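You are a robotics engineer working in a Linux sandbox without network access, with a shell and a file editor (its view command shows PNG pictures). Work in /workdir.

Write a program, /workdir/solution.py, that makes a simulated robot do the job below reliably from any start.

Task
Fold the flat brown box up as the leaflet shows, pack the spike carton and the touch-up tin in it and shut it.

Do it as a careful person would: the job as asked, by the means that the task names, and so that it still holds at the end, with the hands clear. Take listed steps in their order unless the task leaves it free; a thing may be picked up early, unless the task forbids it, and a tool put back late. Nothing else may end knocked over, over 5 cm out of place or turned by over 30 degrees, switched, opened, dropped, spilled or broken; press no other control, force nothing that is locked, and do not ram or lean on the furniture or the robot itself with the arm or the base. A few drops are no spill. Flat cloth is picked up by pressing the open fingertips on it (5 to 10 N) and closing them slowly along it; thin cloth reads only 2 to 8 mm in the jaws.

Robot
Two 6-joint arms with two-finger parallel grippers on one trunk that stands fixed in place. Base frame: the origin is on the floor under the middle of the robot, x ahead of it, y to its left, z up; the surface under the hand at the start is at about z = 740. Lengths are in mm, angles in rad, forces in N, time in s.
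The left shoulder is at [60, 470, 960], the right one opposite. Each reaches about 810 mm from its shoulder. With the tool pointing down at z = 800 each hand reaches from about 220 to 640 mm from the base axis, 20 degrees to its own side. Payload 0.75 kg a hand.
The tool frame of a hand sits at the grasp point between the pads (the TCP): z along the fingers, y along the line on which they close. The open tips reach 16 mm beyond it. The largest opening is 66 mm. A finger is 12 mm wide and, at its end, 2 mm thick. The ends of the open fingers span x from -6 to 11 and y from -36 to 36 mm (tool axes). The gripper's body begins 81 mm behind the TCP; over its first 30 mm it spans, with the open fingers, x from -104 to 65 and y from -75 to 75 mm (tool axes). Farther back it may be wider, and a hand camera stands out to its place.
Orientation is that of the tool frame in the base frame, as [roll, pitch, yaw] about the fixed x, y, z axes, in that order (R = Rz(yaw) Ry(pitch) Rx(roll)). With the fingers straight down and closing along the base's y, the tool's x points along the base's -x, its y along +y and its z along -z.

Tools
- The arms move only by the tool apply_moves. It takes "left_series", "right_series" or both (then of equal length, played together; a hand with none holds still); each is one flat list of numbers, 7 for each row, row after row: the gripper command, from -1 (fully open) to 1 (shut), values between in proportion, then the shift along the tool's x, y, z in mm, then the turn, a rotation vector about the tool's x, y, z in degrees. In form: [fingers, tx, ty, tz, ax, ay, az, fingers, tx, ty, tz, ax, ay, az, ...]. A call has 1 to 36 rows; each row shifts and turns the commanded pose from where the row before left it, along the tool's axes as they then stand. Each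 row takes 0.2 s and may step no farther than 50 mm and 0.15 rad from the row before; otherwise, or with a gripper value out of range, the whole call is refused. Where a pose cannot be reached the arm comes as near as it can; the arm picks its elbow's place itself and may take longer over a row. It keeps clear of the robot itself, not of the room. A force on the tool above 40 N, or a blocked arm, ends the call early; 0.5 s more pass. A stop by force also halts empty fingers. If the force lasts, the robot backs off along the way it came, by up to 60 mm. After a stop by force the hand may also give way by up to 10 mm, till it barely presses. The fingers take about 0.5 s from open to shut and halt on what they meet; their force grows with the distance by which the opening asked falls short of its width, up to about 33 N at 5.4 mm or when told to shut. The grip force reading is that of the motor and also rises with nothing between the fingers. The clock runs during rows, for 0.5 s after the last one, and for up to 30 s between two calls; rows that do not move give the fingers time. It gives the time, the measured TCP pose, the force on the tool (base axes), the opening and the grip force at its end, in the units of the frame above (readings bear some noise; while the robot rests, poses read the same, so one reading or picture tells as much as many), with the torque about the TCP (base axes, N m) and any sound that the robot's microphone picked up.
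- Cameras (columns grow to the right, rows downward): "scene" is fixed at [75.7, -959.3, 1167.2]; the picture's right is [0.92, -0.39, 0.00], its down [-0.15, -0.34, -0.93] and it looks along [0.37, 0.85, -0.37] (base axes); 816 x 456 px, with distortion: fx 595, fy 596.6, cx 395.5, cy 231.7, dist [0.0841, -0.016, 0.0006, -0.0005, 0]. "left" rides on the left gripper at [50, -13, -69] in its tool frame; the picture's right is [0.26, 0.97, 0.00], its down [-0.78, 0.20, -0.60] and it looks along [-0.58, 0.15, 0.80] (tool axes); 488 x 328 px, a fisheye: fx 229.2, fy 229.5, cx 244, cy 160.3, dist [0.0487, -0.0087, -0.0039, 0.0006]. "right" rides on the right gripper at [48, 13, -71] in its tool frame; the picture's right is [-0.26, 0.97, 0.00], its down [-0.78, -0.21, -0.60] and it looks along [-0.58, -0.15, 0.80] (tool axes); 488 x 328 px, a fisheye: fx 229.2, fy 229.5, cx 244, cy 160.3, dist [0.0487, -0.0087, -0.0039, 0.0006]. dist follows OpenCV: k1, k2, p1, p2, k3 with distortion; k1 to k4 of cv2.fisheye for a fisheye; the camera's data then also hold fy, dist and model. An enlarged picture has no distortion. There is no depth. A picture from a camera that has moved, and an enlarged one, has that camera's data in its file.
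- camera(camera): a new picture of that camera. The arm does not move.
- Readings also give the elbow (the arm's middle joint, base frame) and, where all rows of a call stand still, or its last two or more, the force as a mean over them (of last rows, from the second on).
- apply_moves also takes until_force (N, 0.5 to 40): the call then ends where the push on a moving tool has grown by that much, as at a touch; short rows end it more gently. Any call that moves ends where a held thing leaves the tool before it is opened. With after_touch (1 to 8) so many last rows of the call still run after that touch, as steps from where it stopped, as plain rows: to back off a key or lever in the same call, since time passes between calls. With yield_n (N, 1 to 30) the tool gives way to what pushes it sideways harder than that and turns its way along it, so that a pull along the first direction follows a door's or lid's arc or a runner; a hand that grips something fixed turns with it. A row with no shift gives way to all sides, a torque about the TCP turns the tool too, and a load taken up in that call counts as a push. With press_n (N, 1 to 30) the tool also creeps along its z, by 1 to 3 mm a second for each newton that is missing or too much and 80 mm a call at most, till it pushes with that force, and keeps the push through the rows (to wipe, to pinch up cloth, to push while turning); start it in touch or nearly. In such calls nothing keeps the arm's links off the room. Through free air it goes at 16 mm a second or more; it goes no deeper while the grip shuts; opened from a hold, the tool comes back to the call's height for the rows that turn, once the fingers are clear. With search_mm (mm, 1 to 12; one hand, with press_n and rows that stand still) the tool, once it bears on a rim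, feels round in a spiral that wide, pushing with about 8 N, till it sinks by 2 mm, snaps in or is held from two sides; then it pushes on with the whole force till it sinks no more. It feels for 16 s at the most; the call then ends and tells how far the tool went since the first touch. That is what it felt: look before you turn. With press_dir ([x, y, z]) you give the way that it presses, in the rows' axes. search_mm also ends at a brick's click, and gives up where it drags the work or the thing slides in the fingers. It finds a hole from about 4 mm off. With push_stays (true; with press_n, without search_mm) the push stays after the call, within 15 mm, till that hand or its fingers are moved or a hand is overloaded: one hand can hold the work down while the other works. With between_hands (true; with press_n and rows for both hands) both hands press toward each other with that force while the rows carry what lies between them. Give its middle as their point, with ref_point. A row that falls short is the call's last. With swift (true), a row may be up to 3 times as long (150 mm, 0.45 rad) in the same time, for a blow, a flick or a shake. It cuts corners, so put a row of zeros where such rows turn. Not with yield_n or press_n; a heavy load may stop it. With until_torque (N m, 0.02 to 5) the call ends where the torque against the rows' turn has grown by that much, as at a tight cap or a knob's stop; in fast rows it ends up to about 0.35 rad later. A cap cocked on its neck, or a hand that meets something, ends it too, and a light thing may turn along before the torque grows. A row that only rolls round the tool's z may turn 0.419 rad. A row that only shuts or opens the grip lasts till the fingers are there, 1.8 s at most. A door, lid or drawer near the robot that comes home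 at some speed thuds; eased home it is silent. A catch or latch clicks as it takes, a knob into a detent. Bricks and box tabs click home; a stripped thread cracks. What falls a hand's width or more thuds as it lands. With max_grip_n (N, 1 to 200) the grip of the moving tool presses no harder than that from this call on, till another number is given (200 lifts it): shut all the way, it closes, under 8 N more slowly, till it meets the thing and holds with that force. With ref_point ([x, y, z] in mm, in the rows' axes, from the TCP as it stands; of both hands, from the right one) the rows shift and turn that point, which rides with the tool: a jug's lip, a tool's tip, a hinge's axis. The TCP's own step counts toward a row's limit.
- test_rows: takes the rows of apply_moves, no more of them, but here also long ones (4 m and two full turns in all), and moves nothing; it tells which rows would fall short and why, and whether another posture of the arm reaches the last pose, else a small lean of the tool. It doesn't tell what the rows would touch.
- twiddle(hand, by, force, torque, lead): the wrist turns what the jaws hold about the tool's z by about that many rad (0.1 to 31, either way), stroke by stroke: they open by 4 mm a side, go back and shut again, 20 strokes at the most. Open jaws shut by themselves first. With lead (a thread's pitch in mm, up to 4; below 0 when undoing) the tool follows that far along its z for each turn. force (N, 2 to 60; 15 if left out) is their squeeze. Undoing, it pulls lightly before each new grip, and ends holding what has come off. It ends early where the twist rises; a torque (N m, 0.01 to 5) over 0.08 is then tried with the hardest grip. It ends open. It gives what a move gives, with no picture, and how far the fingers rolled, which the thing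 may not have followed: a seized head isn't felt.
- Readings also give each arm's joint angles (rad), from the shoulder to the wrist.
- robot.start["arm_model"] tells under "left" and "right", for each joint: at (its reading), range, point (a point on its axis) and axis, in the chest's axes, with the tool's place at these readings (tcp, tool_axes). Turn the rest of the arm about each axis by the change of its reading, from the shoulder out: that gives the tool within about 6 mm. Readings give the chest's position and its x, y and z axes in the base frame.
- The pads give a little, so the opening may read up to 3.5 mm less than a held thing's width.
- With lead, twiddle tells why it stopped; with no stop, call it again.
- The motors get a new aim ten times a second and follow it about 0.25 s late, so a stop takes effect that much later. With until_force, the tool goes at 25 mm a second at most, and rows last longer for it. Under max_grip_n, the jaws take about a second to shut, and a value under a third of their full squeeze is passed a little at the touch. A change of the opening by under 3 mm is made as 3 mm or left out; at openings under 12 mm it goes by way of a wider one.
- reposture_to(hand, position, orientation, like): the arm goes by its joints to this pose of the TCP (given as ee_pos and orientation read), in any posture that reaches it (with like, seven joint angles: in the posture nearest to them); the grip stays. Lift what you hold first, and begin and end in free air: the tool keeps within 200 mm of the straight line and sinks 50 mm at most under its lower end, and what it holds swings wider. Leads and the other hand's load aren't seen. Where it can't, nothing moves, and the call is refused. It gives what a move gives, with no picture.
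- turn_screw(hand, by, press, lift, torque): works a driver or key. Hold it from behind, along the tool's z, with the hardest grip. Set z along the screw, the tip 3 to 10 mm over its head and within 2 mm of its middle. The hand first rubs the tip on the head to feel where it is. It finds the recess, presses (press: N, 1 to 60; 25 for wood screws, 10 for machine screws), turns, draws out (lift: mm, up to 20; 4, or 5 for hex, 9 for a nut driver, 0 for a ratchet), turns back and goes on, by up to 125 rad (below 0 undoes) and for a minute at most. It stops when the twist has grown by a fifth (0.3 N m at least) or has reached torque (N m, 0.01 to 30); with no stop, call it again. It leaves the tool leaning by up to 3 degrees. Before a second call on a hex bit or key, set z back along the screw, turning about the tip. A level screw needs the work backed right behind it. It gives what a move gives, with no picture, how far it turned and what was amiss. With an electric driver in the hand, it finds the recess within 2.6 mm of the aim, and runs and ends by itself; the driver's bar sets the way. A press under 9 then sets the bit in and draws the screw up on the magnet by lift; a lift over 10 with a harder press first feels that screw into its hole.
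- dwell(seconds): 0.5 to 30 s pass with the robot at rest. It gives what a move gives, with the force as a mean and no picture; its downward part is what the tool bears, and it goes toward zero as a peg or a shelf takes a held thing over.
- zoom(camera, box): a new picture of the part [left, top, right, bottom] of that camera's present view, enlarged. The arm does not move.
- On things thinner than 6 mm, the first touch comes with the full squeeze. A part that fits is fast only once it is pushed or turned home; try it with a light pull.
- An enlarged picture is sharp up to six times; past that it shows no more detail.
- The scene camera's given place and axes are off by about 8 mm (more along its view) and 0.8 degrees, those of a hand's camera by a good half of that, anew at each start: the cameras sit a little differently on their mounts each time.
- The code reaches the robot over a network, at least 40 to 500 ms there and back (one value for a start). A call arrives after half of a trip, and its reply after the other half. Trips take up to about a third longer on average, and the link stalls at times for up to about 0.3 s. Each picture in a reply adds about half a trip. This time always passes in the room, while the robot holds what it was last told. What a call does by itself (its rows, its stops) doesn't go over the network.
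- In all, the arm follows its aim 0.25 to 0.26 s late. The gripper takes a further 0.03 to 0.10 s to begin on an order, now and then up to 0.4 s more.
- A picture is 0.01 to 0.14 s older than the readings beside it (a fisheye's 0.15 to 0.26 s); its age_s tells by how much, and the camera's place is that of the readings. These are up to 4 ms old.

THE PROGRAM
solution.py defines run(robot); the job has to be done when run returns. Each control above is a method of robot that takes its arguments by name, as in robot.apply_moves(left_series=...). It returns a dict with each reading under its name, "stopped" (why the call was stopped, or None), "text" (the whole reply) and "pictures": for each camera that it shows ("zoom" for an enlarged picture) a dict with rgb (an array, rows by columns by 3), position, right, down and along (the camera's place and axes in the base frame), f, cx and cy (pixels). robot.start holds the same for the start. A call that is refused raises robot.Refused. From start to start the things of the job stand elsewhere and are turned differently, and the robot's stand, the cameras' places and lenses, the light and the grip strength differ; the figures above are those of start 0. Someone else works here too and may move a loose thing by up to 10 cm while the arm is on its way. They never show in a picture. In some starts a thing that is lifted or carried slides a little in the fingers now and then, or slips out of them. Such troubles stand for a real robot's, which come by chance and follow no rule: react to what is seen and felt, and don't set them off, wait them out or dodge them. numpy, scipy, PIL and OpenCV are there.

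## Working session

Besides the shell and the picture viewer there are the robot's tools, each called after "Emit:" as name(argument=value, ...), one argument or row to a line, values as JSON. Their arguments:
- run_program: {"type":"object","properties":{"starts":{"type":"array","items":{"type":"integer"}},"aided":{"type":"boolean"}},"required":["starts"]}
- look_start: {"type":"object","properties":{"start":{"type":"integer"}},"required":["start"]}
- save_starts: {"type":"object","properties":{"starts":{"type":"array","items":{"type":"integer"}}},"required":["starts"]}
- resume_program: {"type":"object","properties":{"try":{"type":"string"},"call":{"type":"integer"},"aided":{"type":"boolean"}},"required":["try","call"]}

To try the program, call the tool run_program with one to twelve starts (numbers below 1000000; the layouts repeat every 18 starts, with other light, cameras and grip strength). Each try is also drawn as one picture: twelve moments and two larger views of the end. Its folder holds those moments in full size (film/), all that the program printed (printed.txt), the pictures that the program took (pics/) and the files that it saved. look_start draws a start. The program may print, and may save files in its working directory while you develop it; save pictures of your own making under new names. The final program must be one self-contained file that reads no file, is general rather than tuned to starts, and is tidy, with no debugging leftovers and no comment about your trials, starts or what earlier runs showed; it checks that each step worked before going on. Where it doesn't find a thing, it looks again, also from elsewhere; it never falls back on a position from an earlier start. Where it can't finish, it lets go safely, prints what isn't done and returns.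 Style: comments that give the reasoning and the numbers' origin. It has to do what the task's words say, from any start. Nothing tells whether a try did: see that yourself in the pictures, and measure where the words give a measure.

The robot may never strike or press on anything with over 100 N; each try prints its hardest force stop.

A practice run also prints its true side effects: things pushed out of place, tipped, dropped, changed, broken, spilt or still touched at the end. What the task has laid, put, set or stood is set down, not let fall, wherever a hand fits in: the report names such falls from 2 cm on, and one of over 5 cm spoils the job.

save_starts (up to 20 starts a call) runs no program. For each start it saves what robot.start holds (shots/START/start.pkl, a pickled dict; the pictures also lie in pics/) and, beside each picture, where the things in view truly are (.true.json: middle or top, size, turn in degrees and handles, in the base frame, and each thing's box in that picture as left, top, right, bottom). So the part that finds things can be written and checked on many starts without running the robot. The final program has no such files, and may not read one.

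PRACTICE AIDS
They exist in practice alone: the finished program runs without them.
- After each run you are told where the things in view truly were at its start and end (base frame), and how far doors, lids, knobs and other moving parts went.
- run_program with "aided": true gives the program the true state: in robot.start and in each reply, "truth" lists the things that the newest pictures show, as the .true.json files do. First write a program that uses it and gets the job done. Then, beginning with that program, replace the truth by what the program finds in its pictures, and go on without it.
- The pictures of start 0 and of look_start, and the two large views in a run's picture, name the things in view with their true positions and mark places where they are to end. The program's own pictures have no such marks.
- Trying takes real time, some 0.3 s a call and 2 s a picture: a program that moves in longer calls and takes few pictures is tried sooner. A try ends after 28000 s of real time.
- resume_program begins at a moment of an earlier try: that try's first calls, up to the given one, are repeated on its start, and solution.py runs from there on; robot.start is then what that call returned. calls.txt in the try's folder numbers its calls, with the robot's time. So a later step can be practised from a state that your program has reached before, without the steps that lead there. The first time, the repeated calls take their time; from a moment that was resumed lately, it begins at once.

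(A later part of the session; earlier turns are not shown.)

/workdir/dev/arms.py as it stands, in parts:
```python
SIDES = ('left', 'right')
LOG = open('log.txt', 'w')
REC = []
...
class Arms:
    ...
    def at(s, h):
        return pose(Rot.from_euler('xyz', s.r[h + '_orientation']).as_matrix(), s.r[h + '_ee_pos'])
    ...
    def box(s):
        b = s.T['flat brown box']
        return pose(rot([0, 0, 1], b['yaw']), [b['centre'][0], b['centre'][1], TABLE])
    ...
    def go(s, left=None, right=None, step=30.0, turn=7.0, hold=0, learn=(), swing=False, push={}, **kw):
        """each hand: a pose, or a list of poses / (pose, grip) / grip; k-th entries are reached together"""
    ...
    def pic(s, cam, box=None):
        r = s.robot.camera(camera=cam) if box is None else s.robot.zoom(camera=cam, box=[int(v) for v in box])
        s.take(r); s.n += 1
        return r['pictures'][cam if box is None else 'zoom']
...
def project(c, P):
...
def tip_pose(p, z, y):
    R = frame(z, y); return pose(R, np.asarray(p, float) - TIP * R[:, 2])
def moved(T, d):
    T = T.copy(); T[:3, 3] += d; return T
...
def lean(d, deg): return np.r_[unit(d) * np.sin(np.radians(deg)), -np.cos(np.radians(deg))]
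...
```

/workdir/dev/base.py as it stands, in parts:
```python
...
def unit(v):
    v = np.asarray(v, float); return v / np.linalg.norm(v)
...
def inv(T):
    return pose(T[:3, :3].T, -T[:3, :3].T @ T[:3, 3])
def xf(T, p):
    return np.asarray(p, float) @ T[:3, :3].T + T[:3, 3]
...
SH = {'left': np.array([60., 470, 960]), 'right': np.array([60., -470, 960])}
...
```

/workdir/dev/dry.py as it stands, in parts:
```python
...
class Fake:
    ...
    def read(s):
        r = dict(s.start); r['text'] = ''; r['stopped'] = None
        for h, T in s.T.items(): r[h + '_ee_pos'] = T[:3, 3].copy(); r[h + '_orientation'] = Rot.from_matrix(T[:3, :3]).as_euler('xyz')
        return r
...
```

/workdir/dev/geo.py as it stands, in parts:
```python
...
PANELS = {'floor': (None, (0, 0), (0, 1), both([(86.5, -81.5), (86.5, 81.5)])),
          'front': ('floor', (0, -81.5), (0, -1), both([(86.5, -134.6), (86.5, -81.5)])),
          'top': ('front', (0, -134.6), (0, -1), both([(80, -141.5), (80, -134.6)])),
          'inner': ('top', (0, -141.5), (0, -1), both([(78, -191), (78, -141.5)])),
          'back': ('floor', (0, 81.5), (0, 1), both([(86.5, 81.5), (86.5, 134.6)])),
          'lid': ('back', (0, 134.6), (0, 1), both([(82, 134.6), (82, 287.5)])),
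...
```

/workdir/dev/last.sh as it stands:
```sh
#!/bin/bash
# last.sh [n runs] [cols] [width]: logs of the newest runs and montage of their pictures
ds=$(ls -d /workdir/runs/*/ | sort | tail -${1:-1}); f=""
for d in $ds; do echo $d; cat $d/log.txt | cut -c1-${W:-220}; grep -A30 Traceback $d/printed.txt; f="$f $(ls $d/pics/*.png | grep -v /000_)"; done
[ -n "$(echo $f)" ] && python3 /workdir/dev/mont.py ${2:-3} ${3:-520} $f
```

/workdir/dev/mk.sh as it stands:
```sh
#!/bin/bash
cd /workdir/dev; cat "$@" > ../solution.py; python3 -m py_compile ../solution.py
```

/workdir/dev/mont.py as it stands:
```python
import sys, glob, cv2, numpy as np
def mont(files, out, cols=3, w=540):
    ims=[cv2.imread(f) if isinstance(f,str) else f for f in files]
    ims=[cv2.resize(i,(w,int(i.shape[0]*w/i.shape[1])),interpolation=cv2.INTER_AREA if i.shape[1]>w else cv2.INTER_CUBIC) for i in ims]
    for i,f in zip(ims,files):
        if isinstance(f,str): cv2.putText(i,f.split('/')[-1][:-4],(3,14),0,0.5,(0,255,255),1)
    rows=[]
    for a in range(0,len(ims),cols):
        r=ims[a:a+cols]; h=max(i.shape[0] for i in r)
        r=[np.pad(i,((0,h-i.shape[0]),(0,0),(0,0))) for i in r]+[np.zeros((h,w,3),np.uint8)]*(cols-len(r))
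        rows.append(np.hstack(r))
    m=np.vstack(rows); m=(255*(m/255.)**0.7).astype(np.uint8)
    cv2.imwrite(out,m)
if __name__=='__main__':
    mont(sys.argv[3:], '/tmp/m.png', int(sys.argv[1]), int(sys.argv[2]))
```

Emit:
run_program(
  starts=[3],
  aided=true,
)

```text
start 3: the program ran to its end; ended at 76 s after 32 calls; force stops 0; side effects: none; picture: runs/021_start3/film.png
truly, at the start (base frame, mm): flat brown box middle [442.0, 9.0, 742.0], turned -164.0 degrees; spike carton middle [620.0, 271.0, 750.0], turned 24.0 degrees; flat brown box inside top [442.0, 8.0, 743.0], turned -164.0 degrees; touch-up tin middle [347.0, 264.0, 750.0], turned 120.0 degrees; flat brown box right side middle [333.0, -23.0, 742.0], turned to -0.0 degrees (shut 90.0, open 0.0); flat brown box right front ear middle [303.0, 81.0, 742.0], turned to -0.0 degrees (shut 90.0, open 0.0); flat brown box right back ear middle [364.0, -126.0, 742.0], turned to -0.0 degrees (shut 90.0, open 0.0); flat brown box inner wall middle [395.0, 170.0, 742.0], turned to 0.0 degrees (shut 90.0, open 0.0); flat brown box wall top middle [403.0, 142.0, 742.0], turned to -0.0 degrees (shut 90.0, open 0.0); flat brown box front wall middle [411.0, 113.0, 742.0], turned to 0.0 degrees (shut 90.0, open 0.0); flat brown box back wall middle [473.0, -94.0, 742.0], turned to -0.1 degrees (shut 90.0, open 0.0); flat brown box right lid wing middle [404.0, -225.0, 741.0], turned to -0.0 degrees (shut 90.0, open 0.0); flat brown box left front ear middle [520.0, 144.0, 742.0], turned to -0.0 degrees (shut 90.0, open 0.0); flat brown box left side middle [551.0, 41.0, 742.0], turned to -0.0 degrees (shut 90.0, open 0.0); flat brown box lid middle [502.0, -193.0, 741.0], turned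 to 0.1 degrees (shut 90.0, open 0.0); flat brown box left back ear middle [581.0, -62.0, 742.0], turned to -0.0 degrees (shut 90.0, open 0.0)
truly, at the end (base frame, mm): flat brown box middle [437.0, 15.0, 741.0], turned -162.0 degrees; spike carton middle [620.0, 271.0, 750.0], turned 24.0 degrees; flat brown box inside top [438.0, 14.0, 743.0], turned -162.0 degrees; touch-up tin middle [347.0, 264.0, 750.0], turned 120.0 degrees; flat brown box left side middle [545.0, 50.0, 742.0], turned to 0.1 degrees (shut 90.0, open 0.0); flat brown box right side middle [332.0, -18.0, 753.0], turned to 25.3 degrees (shut 90.0, open 0.0); flat brown box left front ear middle [512.0, 152.0, 742.0], turned to 0.2 degrees (shut 90.0, open 0.0); flat brown box left back ear middle [578.0, -53.0, 742.0], turned to 0.1 degrees (shut 90.0, open 0.0); flat brown box front wall middle [404.0, 118.0, 742.0], turned to 0.0 degrees (shut 90.0, open 0.0); flat brown box back wall middle [470.0, -88.0, 742.0], turned to 0.0 degrees (shut 90.0, open 0.0); flat brown box right back ear middle [365.0, -121.0, 753.0], turned to 0.1 degrees (shut 90.0, open 0.0); flat brown box wall top middle [395.0, 147.0, 742.0], turned to -0.0 degrees (shut 90.0, open 0.0); flat brown box right front ear middle [299.0, 84.0, 753.0], turned to 0.0 degrees (shut 90.0, open 0.0); flat brown box inner wall middle [386.0, 175.0, 742.0], turned to -0.0 degrees (shut 90.0, open 0.0); flat brown box left lid wing middle [600.0, -158.0, 742.0], turned to 0.0 degrees (shut 90.0, open 0.0); flat brown box lid middle [502.0, -186.0, 742.0], turned to -0.0 degrees (shut 90.0, open 0.0)
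truly, parts that move: flat brown box right side turns from 90 (shut) to 0 (open) degrees: -0 at the start, -0 to 48.6 on the way, 25.3 at the end; flat brown box right front ear turns from 90 (shut) to 0 (open) degrees: -0 at the start, -0 to 0.1 on the way, 0 at the end; flat brown box right back ear turns from 90 (shut) to 0 (open) degrees: -0 at the start, -0 to 0.1 on the way, 0.1 at the end; flat brown box inner wall turns from 90 (shut) to 0 (open) degrees: 0 at the start, 0 to 0 on the way, -0 at the end; flat brown box wall top turns from 90 (shut) to 0 (open) degrees: -0 at the start, -0 to -0 on the way, -0 at the end; flat brown box front wall turns from 90 (shut) to 0 (open) degrees: 0 at the start, 0 to 0 on the way, 0 at the end; flat brown box back wall turns from 90 (shut) to 0 (open) degrees: -0.1 at the start, -0.1 to 0.1 on the way, 0 at the end; flat brown box right lid wing turns from 90 (shut) to 0 (open) degrees: -0 at the start, -0 to -0 on the way, -0 at the end
```

```bash
cd /workdir/dev; ./last.sh
```

```text
/workdir/runs/021_start3/
===== sideR
plan sideR margin 19 right (0, 0, 1) holder (-64,0,3) [-0.  -0.6 -0.8]
hold #3 L p(-63,-2,9) e(0,-1,3) F(6,-9,28) R p(122,-3,23) e(0,-1,0) F(-1,-1,2) box(443,9,741) y-164 t0 
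tilt 12 F 4 (6, 12, 18, 26, 36, 48) z0 -1 f0 10 (1) #7 box(443,8,741) y-164 t0 RS=1 
tilt 12 F 4 (20, 48) z0 -1 f0 11 (1) #11 box(444,8,741) y-163 t0 RS=1 
tilt 12 F 6 (6, 12, 18, 26, 36, 48) z0 -1 f0 13 (0) #15 box(444,8,741) y-163 t0 
tilt 12 F 6 (20, 48) z0 -1 f0 15 (0) #19 box(444,8,741) y-163 t0 
tilt 12 F 8 (6, 12, 18, 26, 36, 48) z0 -1 f0 17 (0) #23 box(445,7,741) y-163 t0 
tilt 12 F 8 (20, 48) z0 -1 f0 18 (2) #27 box(445,7,741) y-163 t0 RS=2 
tilt 12 F 11 (6, 12, 18, 26, 36, 48) z0 -1 f0 22 (49) #31 box(445,7,741) y-163 t0 RS=25 
```

```bash
cd /workdir/dev
cat > e16.py <<'E'
def run(robot):
    A = Arms(robot); B = A.box()
    for h, p in (('left', (0, 230)), ('right', (0, -40))):
        P = xf(B, [*p, 0]); r = unit((P - SH[h]) * [1, 1, 0])
        c = robot.start['pictures'][h]; C = inv(A.at(h))[:3, :3] @ np.array(c['along'])
        T = tip_pose(P - 60 * r + [0, 0, 190], lean(-r[:2], 20), np.cross([0, 0, 1], r))
        A.go(**{h: T}, swing=True)
        c = A.pic(h); u, v = project(c, P)[0]
        A.pic(h, [u - 130, max(v - 110, 0), u + 130, v + 90])
        A.go(**{h: moved(T, [-50, 150 if h == 'left' else -150, 100])}, swing=True)
    pickle.dump(B, open('B.pkl', 'wb'))
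E
./mk.sh base.py arms.py geo.py plan.py e16.py; python3 dry.py 10
```

```text
call 1 left limit 7 [-47.  14.   0.   0. 124.   0.] 606
call 2 left limit 5 [-40.  39.  23.   3. 126.   9.] 594
dry ok
```

Emit:
run_program(
  starts=[10],
  aided=true,
)

```text
start 10: the program ran to its end; ended at 11 s after 8 calls; force stops 0; side effects: none; picture: runs/022_start10/film.png
truly, at the start (base frame, mm): flat brown box middle [515.0, -237.0, 742.0], turned 2.0 degrees; spike carton middle [329.0, 101.0, 750.0], turned 56.0 degrees; flat brown box inside top [515.0, -236.0, 743.0], turned 2.0 degrees; touch-up tin middle [479.0, 228.0, 750.0], turned 146.0 degrees; flat brown box left lid wing middle [403.0, -27.0, 741.0], turned to -0.0 degrees (shut 90.0, open 0.0); flat brown box lid flap middle [502.0, 72.0, 741.0], turned to -0.0 degrees (shut 90.0, open 0.0); flat brown box left side middle [402.0, -242.0, 742.0], turned to -0.0 degrees (shut 90.0, open 0.0); flat brown box lid middle [506.0, -26.0, 741.0], turned to 0.1 degrees (shut 90.0, open 0.0); flat brown box left back ear middle [397.0, -135.0, 742.0], turned to -0.0 degrees (shut 90.0, open 0.0); flat brown box left front ear middle [406.0, -350.0, 742.0], turned to -0.0 degrees (shut 90.0, open 0.0); flat brown box back wall middle [510.0, -129.0, 742.0], turned to -0.1 degrees (shut 90.0, open 0.0); flat brown box front wall middle [519.0, -346.0, 742.0], turned to 0.0 degrees (shut 90.0, open 0.0); flat brown box wall top middle [520.0, -375.0, 742.0], turned to -0.0 degrees (shut 90.0, open 0.0); flat brown box right lid wing middle [608.0, -19.0, 741.0], turned to -0.0 degrees (shut 90.0, open 0.0); flat brown box inner wall middle [522.0, -405.0, 742.0], turned to 0.0 degrees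 (shut 90.0, open 0.0); flat brown box right side middle [628.0, -233.0, 742.0], turned to -0.0 degrees (shut 90.0, open 0.0)
truly, at the end (base frame, mm): flat brown box middle [515.0, -237.0, 742.0], turned 2.0 degrees; spike carton middle [329.0, 101.0, 750.0], turned 56.0 degrees; flat brown box inside top [515.0, -236.0, 743.0], turned 2.0 degrees; touch-up tin middle [479.0, 228.0, 750.0], turned 146.0 degrees; blue spike middle [601.0, -505.0, 785.0], turned -90.0 degrees; flat brown box left front ear middle [406.0, -350.0, 742.0], turned to -0.0 degrees (shut 90.0, open 0.0); flat brown box inner wall middle [522.0, -405.0, 742.0], turned to 0.0 degrees (shut 90.0, open 0.0); flat brown box lid flap middle [502.0, 72.0, 741.0], turned to -0.0 degrees (shut 90.0, open 0.0); flat brown box wall top middle [520.0, -375.0, 742.0], turned to -0.0 degrees (shut 90.0, open 0.0); flat brown box front wall middle [519.0, -346.0, 742.0], turned to 0.0 degrees (shut 90.0, open 0.0); blue spike middle [651.0, -505.0, 785.0], turned -90.0 degrees; flat brown box left lid wing middle [403.0, -27.0, 741.0], turned to -0.0 degrees (shut 90.0, open 0.0); flat brown box left side middle [402.0, -242.0, 742.0], turned to -0.0 degrees (shut 90.0, open 0.0); flat brown box lid middle [506.0, -26.0, 741.0], turned to 0.1 degrees (shut 90.0, open 0.0); blue spike middle [703.0, -505.0, 785.0], turned -90.0 degrees; flat brown box right front ear middle [632.0, -340.0, 742.0], turned to -0.0 degrees (shut 90.0, open 0.0)
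truly, parts that move: flat brown box left lid wing turns from 90 (shut) to 0 (open) degrees: -0 at the start, -0 to -0 on the way, -0 at the end; flat brown box lid flap turns from 90 (shut) to 0 (open) degrees: -0 at the start, -0 to -0 on the way, -0 at the end; flat brown box left side turns from 90 (shut) to 0 (open) degrees: -0 at the start, -0 to -0 on the way, -0 at the end; flat brown box lid turns from 90 (shut) to 0 (open) degrees: 0.1 at the start, 0.1 to 0.1 on the way, 0.1 at the end; flat brown box left back ear turns from 90 (shut) to 0 (open) degrees: -0 at the start, -0 to -0 on the way, -0 at the end; flat brown box left front ear turns from 90 (shut) to 0 (open) degrees: -0 at the start, -0 to -0 on the way, -0 at the end; flat brown box back wall turns from 90 (shut) to 0 (open) degrees: -0.1 at the start, -0.1 to -0.1 on the way, -0.1 at the end; flat brown box front wall turns from 90 (shut) to 0 (open) degrees: 0 at the start, 0 to 0 on the way, 0 at the end
```

```bash
cd /workdir/dev; ./last.sh 1 2 700; ls ../runs/022_start10/pics; cat ../runs/022_start10/pics/*zoom.json | head -c 900
```

```text
/workdir/runs/022_start10/
000_left.json
000_left.png
000_right.json
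000_right.png
000_scene.json
000_scene.png
002_left.json
002_left.png
003_zoom.json
003_zoom.png
007_right.json
007_right.png
008_zoom.json
008_zoom.png
{"position": [392.9, 96.5, 996.6], "right": [0.5383, 0.8383, 0.0873], "down": [0.7885, -0.5374, 0.2993], "along": [0.2978, -0.0923, -0.9502], "f": 324.1, "cx": 332.1, "cy": 150.3, "age_s": 0.219}{"position": [446.0, -295.4, 1027.6], "right": [-0.1487, 0.9849, -0.0886], "down": [0.9421, 0.1684, 0.2901], "along": [0.3005, -0.0403, -0.953], "f": 347.4, "cx": 185.9, "cy": 290.0, "age_s": 0.256}
```

View /tmp/m.png

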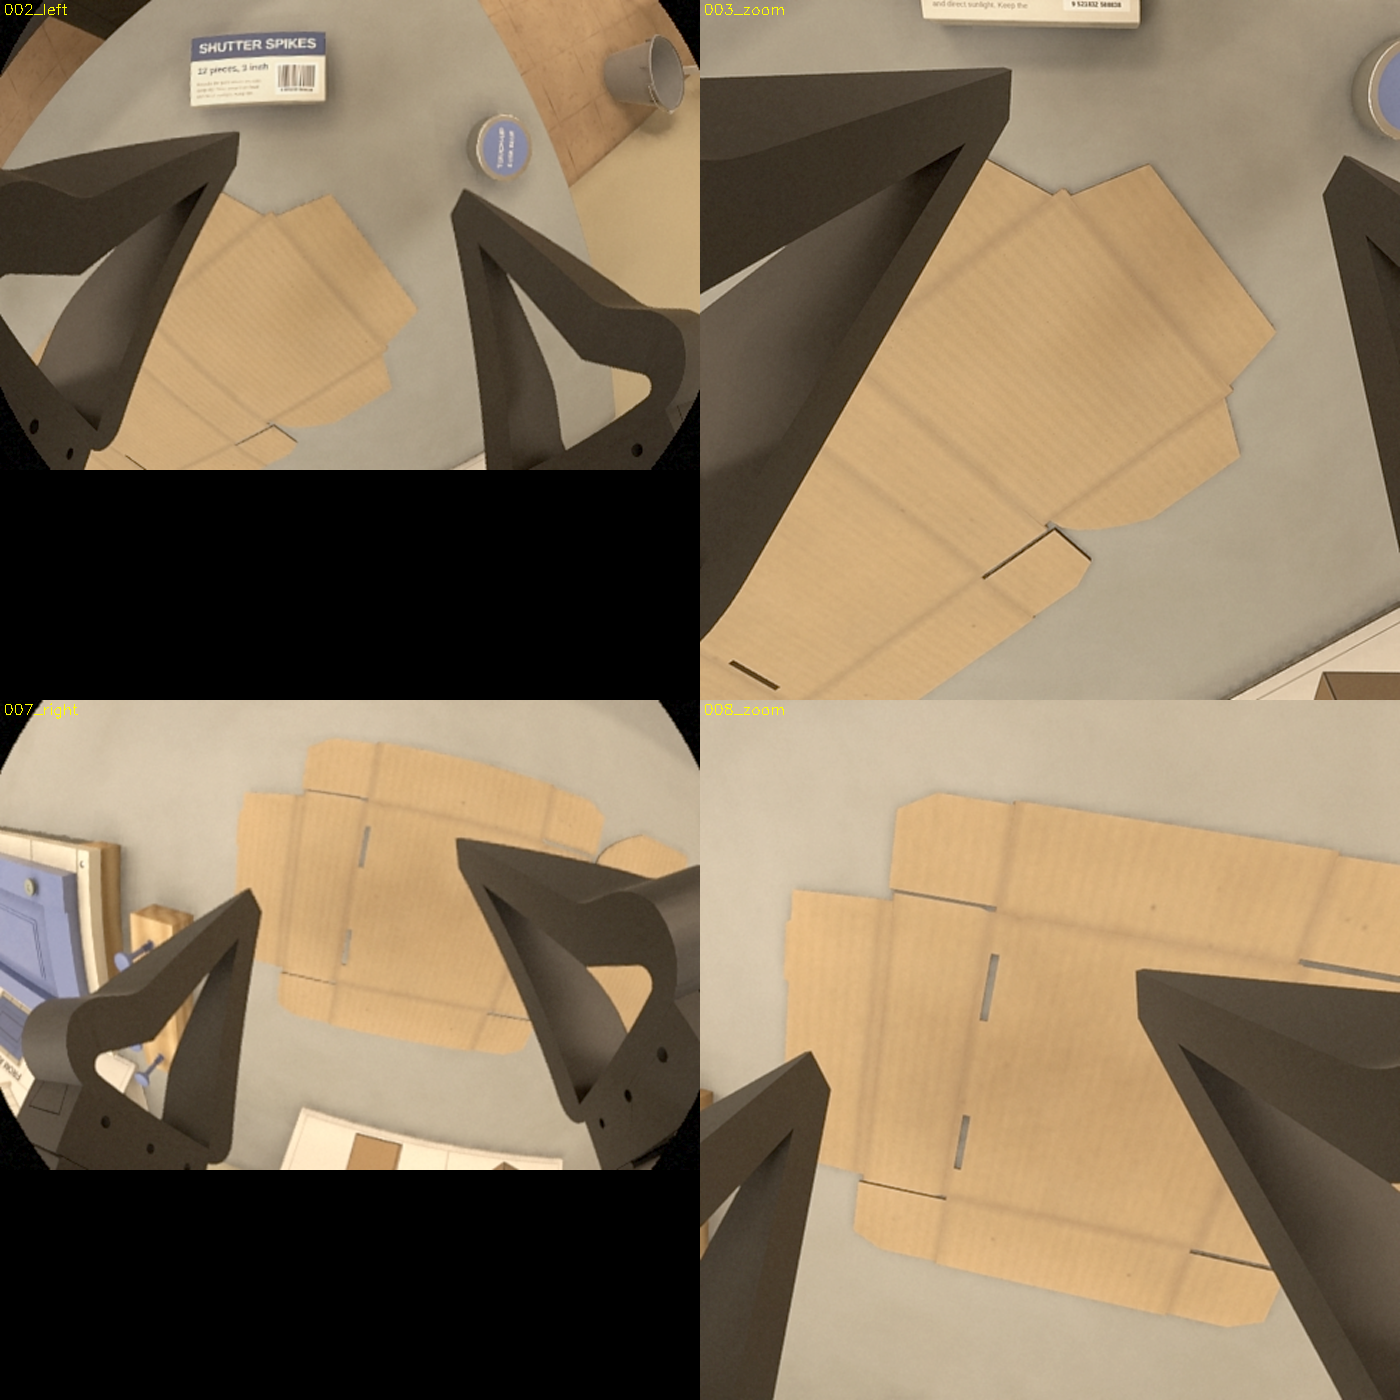

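```bash
cd /workdir/dev; cat > lib.py <<'E'
import sys, json, os; sys.path.insert(0, '/workdir/dev')
for f_ in ('base.py', 'arms.py', 'geo.py'): exec(open('/workdir/dev/' + f_).read().replace("open('log.txt', 'w')", "sys.stdout"))
from mont import mont
def load(path):
    c = {k: (np.array(v) if isinstance(v, list) else v) for k, v in json.load(open(path + '.json')).items()}
    c['rgb'] = cv2.imread(path + '.png')[..., ::-1].copy(); return c
E
cat > /tmp/r.py <<'E'
exec(open('/workdir/dev/lib.py').read())
B=pickle.load(open('/workdir/runs/022_start10/B.pkl','rb')); ims=[]
for n,(y0,y1) in (('003_zoom',(60,350)),('008_zoom',(-210,80))):
    c=load('/workdir/runs/022_start10/pics/'+n); k=2.6
    xs=np.arange(-155,155,1/k); ys=np.arange(y1,y0,-1/k); X,Y=np.meshgrid(xs,ys)
    uv=project(c,xf(B,np.stack([X,Y,X*0+3],-1).reshape(-1,3))).reshape(X.shape+(2,)).astype(np.float32)
    im=cv2.remap(c['rgb'][...,::-1].copy(),uv[...,0],uv[...,1],cv2.INTER_CUBIC)
    for p in PANELS.values(): cv2.polylines(im,[np.array([((x+155)*k,(y1-y)*k) for x,y in p[3]],np.int32)],True,(255,0,0),1)
    ims.append(im)
cv2.imwrite('/tmp/m.png',np.hstack([i[:750] for i in ims]))
E
python3 /tmp/r.py; python3 - <<'E'
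import json
for t in json.load(open('/workdir/shots/10/pics/000_scene.true.json'))['things']:
    print({k:v for k,v in t.items() if k not in('box',)})
E
```

```text
{'name': 'flat brown box', 'centre': [515.0, -237.0, 742.0], 'size': [173.0, 163.0, 3.0], 'yaw': 2.0, 'tilt': 0, 'foot_top_z': [740.0, 743.0]}
{'name': 'spike carton', 'centre': [329.0, 101.0, 750.0], 'size': [95.0, 50.0, 20.0], 'yaw': 56.0, 'tilt': 0, 'foot_top_z': [740.0, 760.0]}
{'name': 'flat brown box inside', 'top': [515.0, -236.0, 743.0], 'size': [146.0, 126.0], 'yaw': 2.0}
{'name': 'touch-up tin', 'centre': [479.0, 228.0, 750.0], 'size': [54.0, 54.0, 21.0], 'yaw': 146.0, 'tilt': 0, 'foot_top_z': [740.0, 761.0]}
{'name': 'flat brown box left lid wing', 'centre': [403.0, -27.0, 741.0], 'handles': [[386.0, -15.0, 741.0]], 'moves': 'turns', 'axis': [-0.04, 1.0, 0.0], 'pivot': [424.0, -30.0, 741.0], 'now': -0.0, 'shut_open': [90.0, 0.0]}
{'name': 'flat brown box lid flap', 'centre': [502.0, 72.0, 741.0], 'handles': [[501.0, 87.0, 741.0]], 'moves': 'turns', 'axis': [1.0, 0.04, 0.0], 'pivot': [503.0, 50.0, 742.0], 'now': -0.0, 'shut_open': [90.0, 0.0]}
{'name': 'flat brown box left side', 'centre': [402.0, -242.0, 742.0], 'moves': 'turns', 'axis': [-0.04, 1.0, 0.0], 'pivot': [428.0, -241.0, 742.0], 'now': -0.0, 'shut_open': [90.0, 0.0]}
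{'name': 'flat brown box lid', 'centre': [506.0, -26.0, 741.0], 'moves': 'turns', 'axis': [1.0, 0.04, 0.0], 'pivot': [509.0, -103.0, 741.0], 'now': 0.1, 'shut_open': [90.0, 0.0]}
{'name': 'flat brown box left back ear', 'centre': [397.0, -135.0, 742.0], 'handles': [[407.0, -112.0, 742.0]], 'moves': 'turns', 'axis': [1.0, 0.04, 0.0], 'pivot': [398.0, -164.0, 742.0], 'now': -0.0, 'shut_open': [90.0, 0.0]}
{'name': 'flat brown box left front ear', 'centre': [406.0, -350.0, 742.0], 'handles': [[418.0, -372.0, 742.0]], 'moves': 'turns', 'axis': [-1.0, -0.04, 0.0], 'pivot': [404.0, -320.0, 742.0], 'now': -0.0, 'shut_open': [90.0, 0.0]}
{'name': 'flat brown box back wall', 'centre': [510.0, -129.0, 742.0], 'moves': 'turns', 'axis': [1.0, 0.04, 0.0], 'pivot': [511.0, -156.0, 742.0], 'now': -0.1, 'shut_open': [90.0, 0.0]}
{'name': 'flat brown box front wall', 'centre': [519.0, -346.0, 742.0], 'moves': 'turns', 'axis': [-1.0, -0.04, 0.0], 'pivot': [518.0, -319.0, 742.0], 'now': 0.0, 'shut_open': [90.0, 0.0]}
{'name': 'flat brown box wall top', 'centre': [520.0, -375.0, 742.0], 'moves': 'turns', 'axis': [-1.0, -0.04, 0.0], 'pivot': [520.0, -372.0, 742.0], 'now': -0.0, 'shut_open': [90.0, 0.0]}
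{'name': 'flat brown box right lid wing', 'centre': [608.0, -19.0, 741.0], 'handles': [[624.0, -6.0, 741.0]], 'moves': 'turns', 'axis': [0.04, -1.0, 0.0], 'pivot': [588.0, -23.0, 741.0], 'now': -0.0, 'shut_open': [90.0, 0.0]}
{'name': 'flat brown box inner wall', 'centre': [522.0, -405.0, 742.0], 'handles': [[522.0, -423.0, 742.0]], 'moves': 'turns', 'axis': [-1.0, -0.04, 0.0], 'pivot': [520.0, -379.0, 742.0], 'now': 0.0, 'shut_open': [90.0, 0.0]}
{'name': 'flat brown box right side', 'centre': [628.0, -233.0, 742.0], 'moves': 'turns', 'axis': [0.04, -1.0, 0.0], 'pivot': [601.0, -234.0, 742.0], 'now': -0.0, 'shut_open': [90.0, 0.0]}
```

View /tmp/m.png

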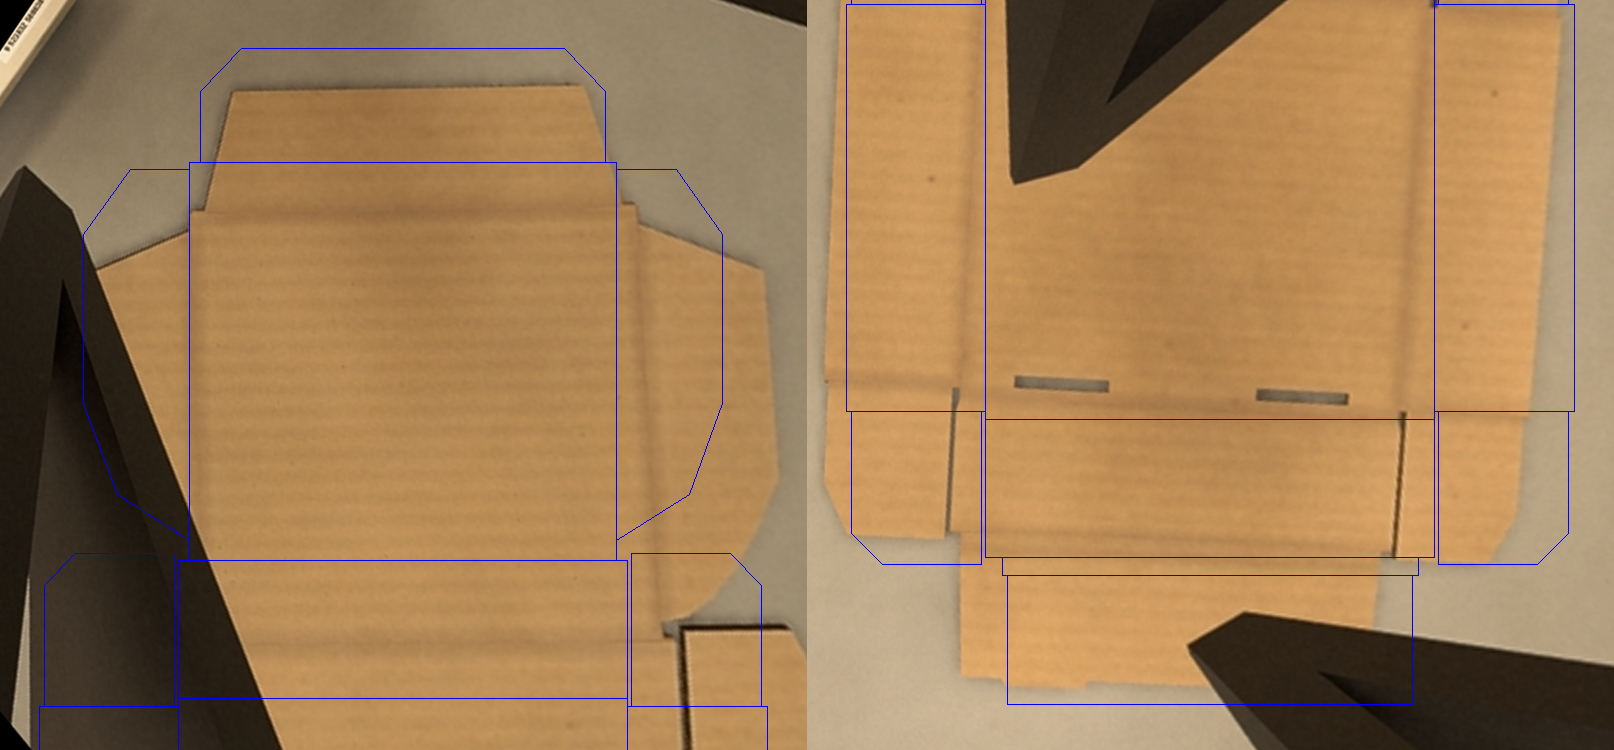

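```bash
cd /workdir/dev; cat > /tmp/r2.py <<'E'
exec(open('/workdir/dev/lib.py').read())
im=cv2.imread('/tmp/m.png'); k=4; out=[]
for src,dst,(x0,x1,y0,y1) in (([(196,214),(632,207),(660,640),(199,649)],[(-82,287.5),(82,287.5),(82,134.6),(-82,134.6)],(-10,150,110,345)),
   ([(955,397),(1401,421),(1395,556),(949,532)],[(-86.5,-81.5),(86.5,-81.5),(86.5,-134.6),(-86.5,-134.6)],(-150,90,-205,30))):
    if x0<-100:
        src=[(956,397),(1401,421),(1422,0),(979,-25)]; dst=[(-86.5,-81.5),(86.5,-81.5),(86.5,80),(-86.5,81.5)]
    H=cv2.getPerspectiveTransform(np.float32(src),np.float32([((x-x0)*k,(y1-y)*k) for x,y in dst]))
    w=cv2.warpPerspective(im,H,((x1-x0)*k,(y1-y0)*k),flags=cv2.INTER_CUBIC)
    for x in range(-150,151,10): cv2.line(w,((x-x0)*k,0),((x-x0)*k,2000),(255,255,0) if x%50 else (0,0,255),1) ; cv2.putText(w,str(x),((x-x0)*k,12),0,0.4,(255,255,255)) if x%20==0 else 0
    for y in range(-200,351,10): cv2.line(w,(0,(y1-y)*k),(2000,(y1-y)*k),(255,255,0) if y%50 else (0,0,255),1); cv2.putText(w,str(y),(0,(y1-y)*k),0,0.4,(255,255,255)) if y%20==0 else 0
    out.append(w)
cv2.imwrite('/tmp/m2.png',np.hstack(out))
E
python3 /tmp/r2.py
```

```text
(no output)
```

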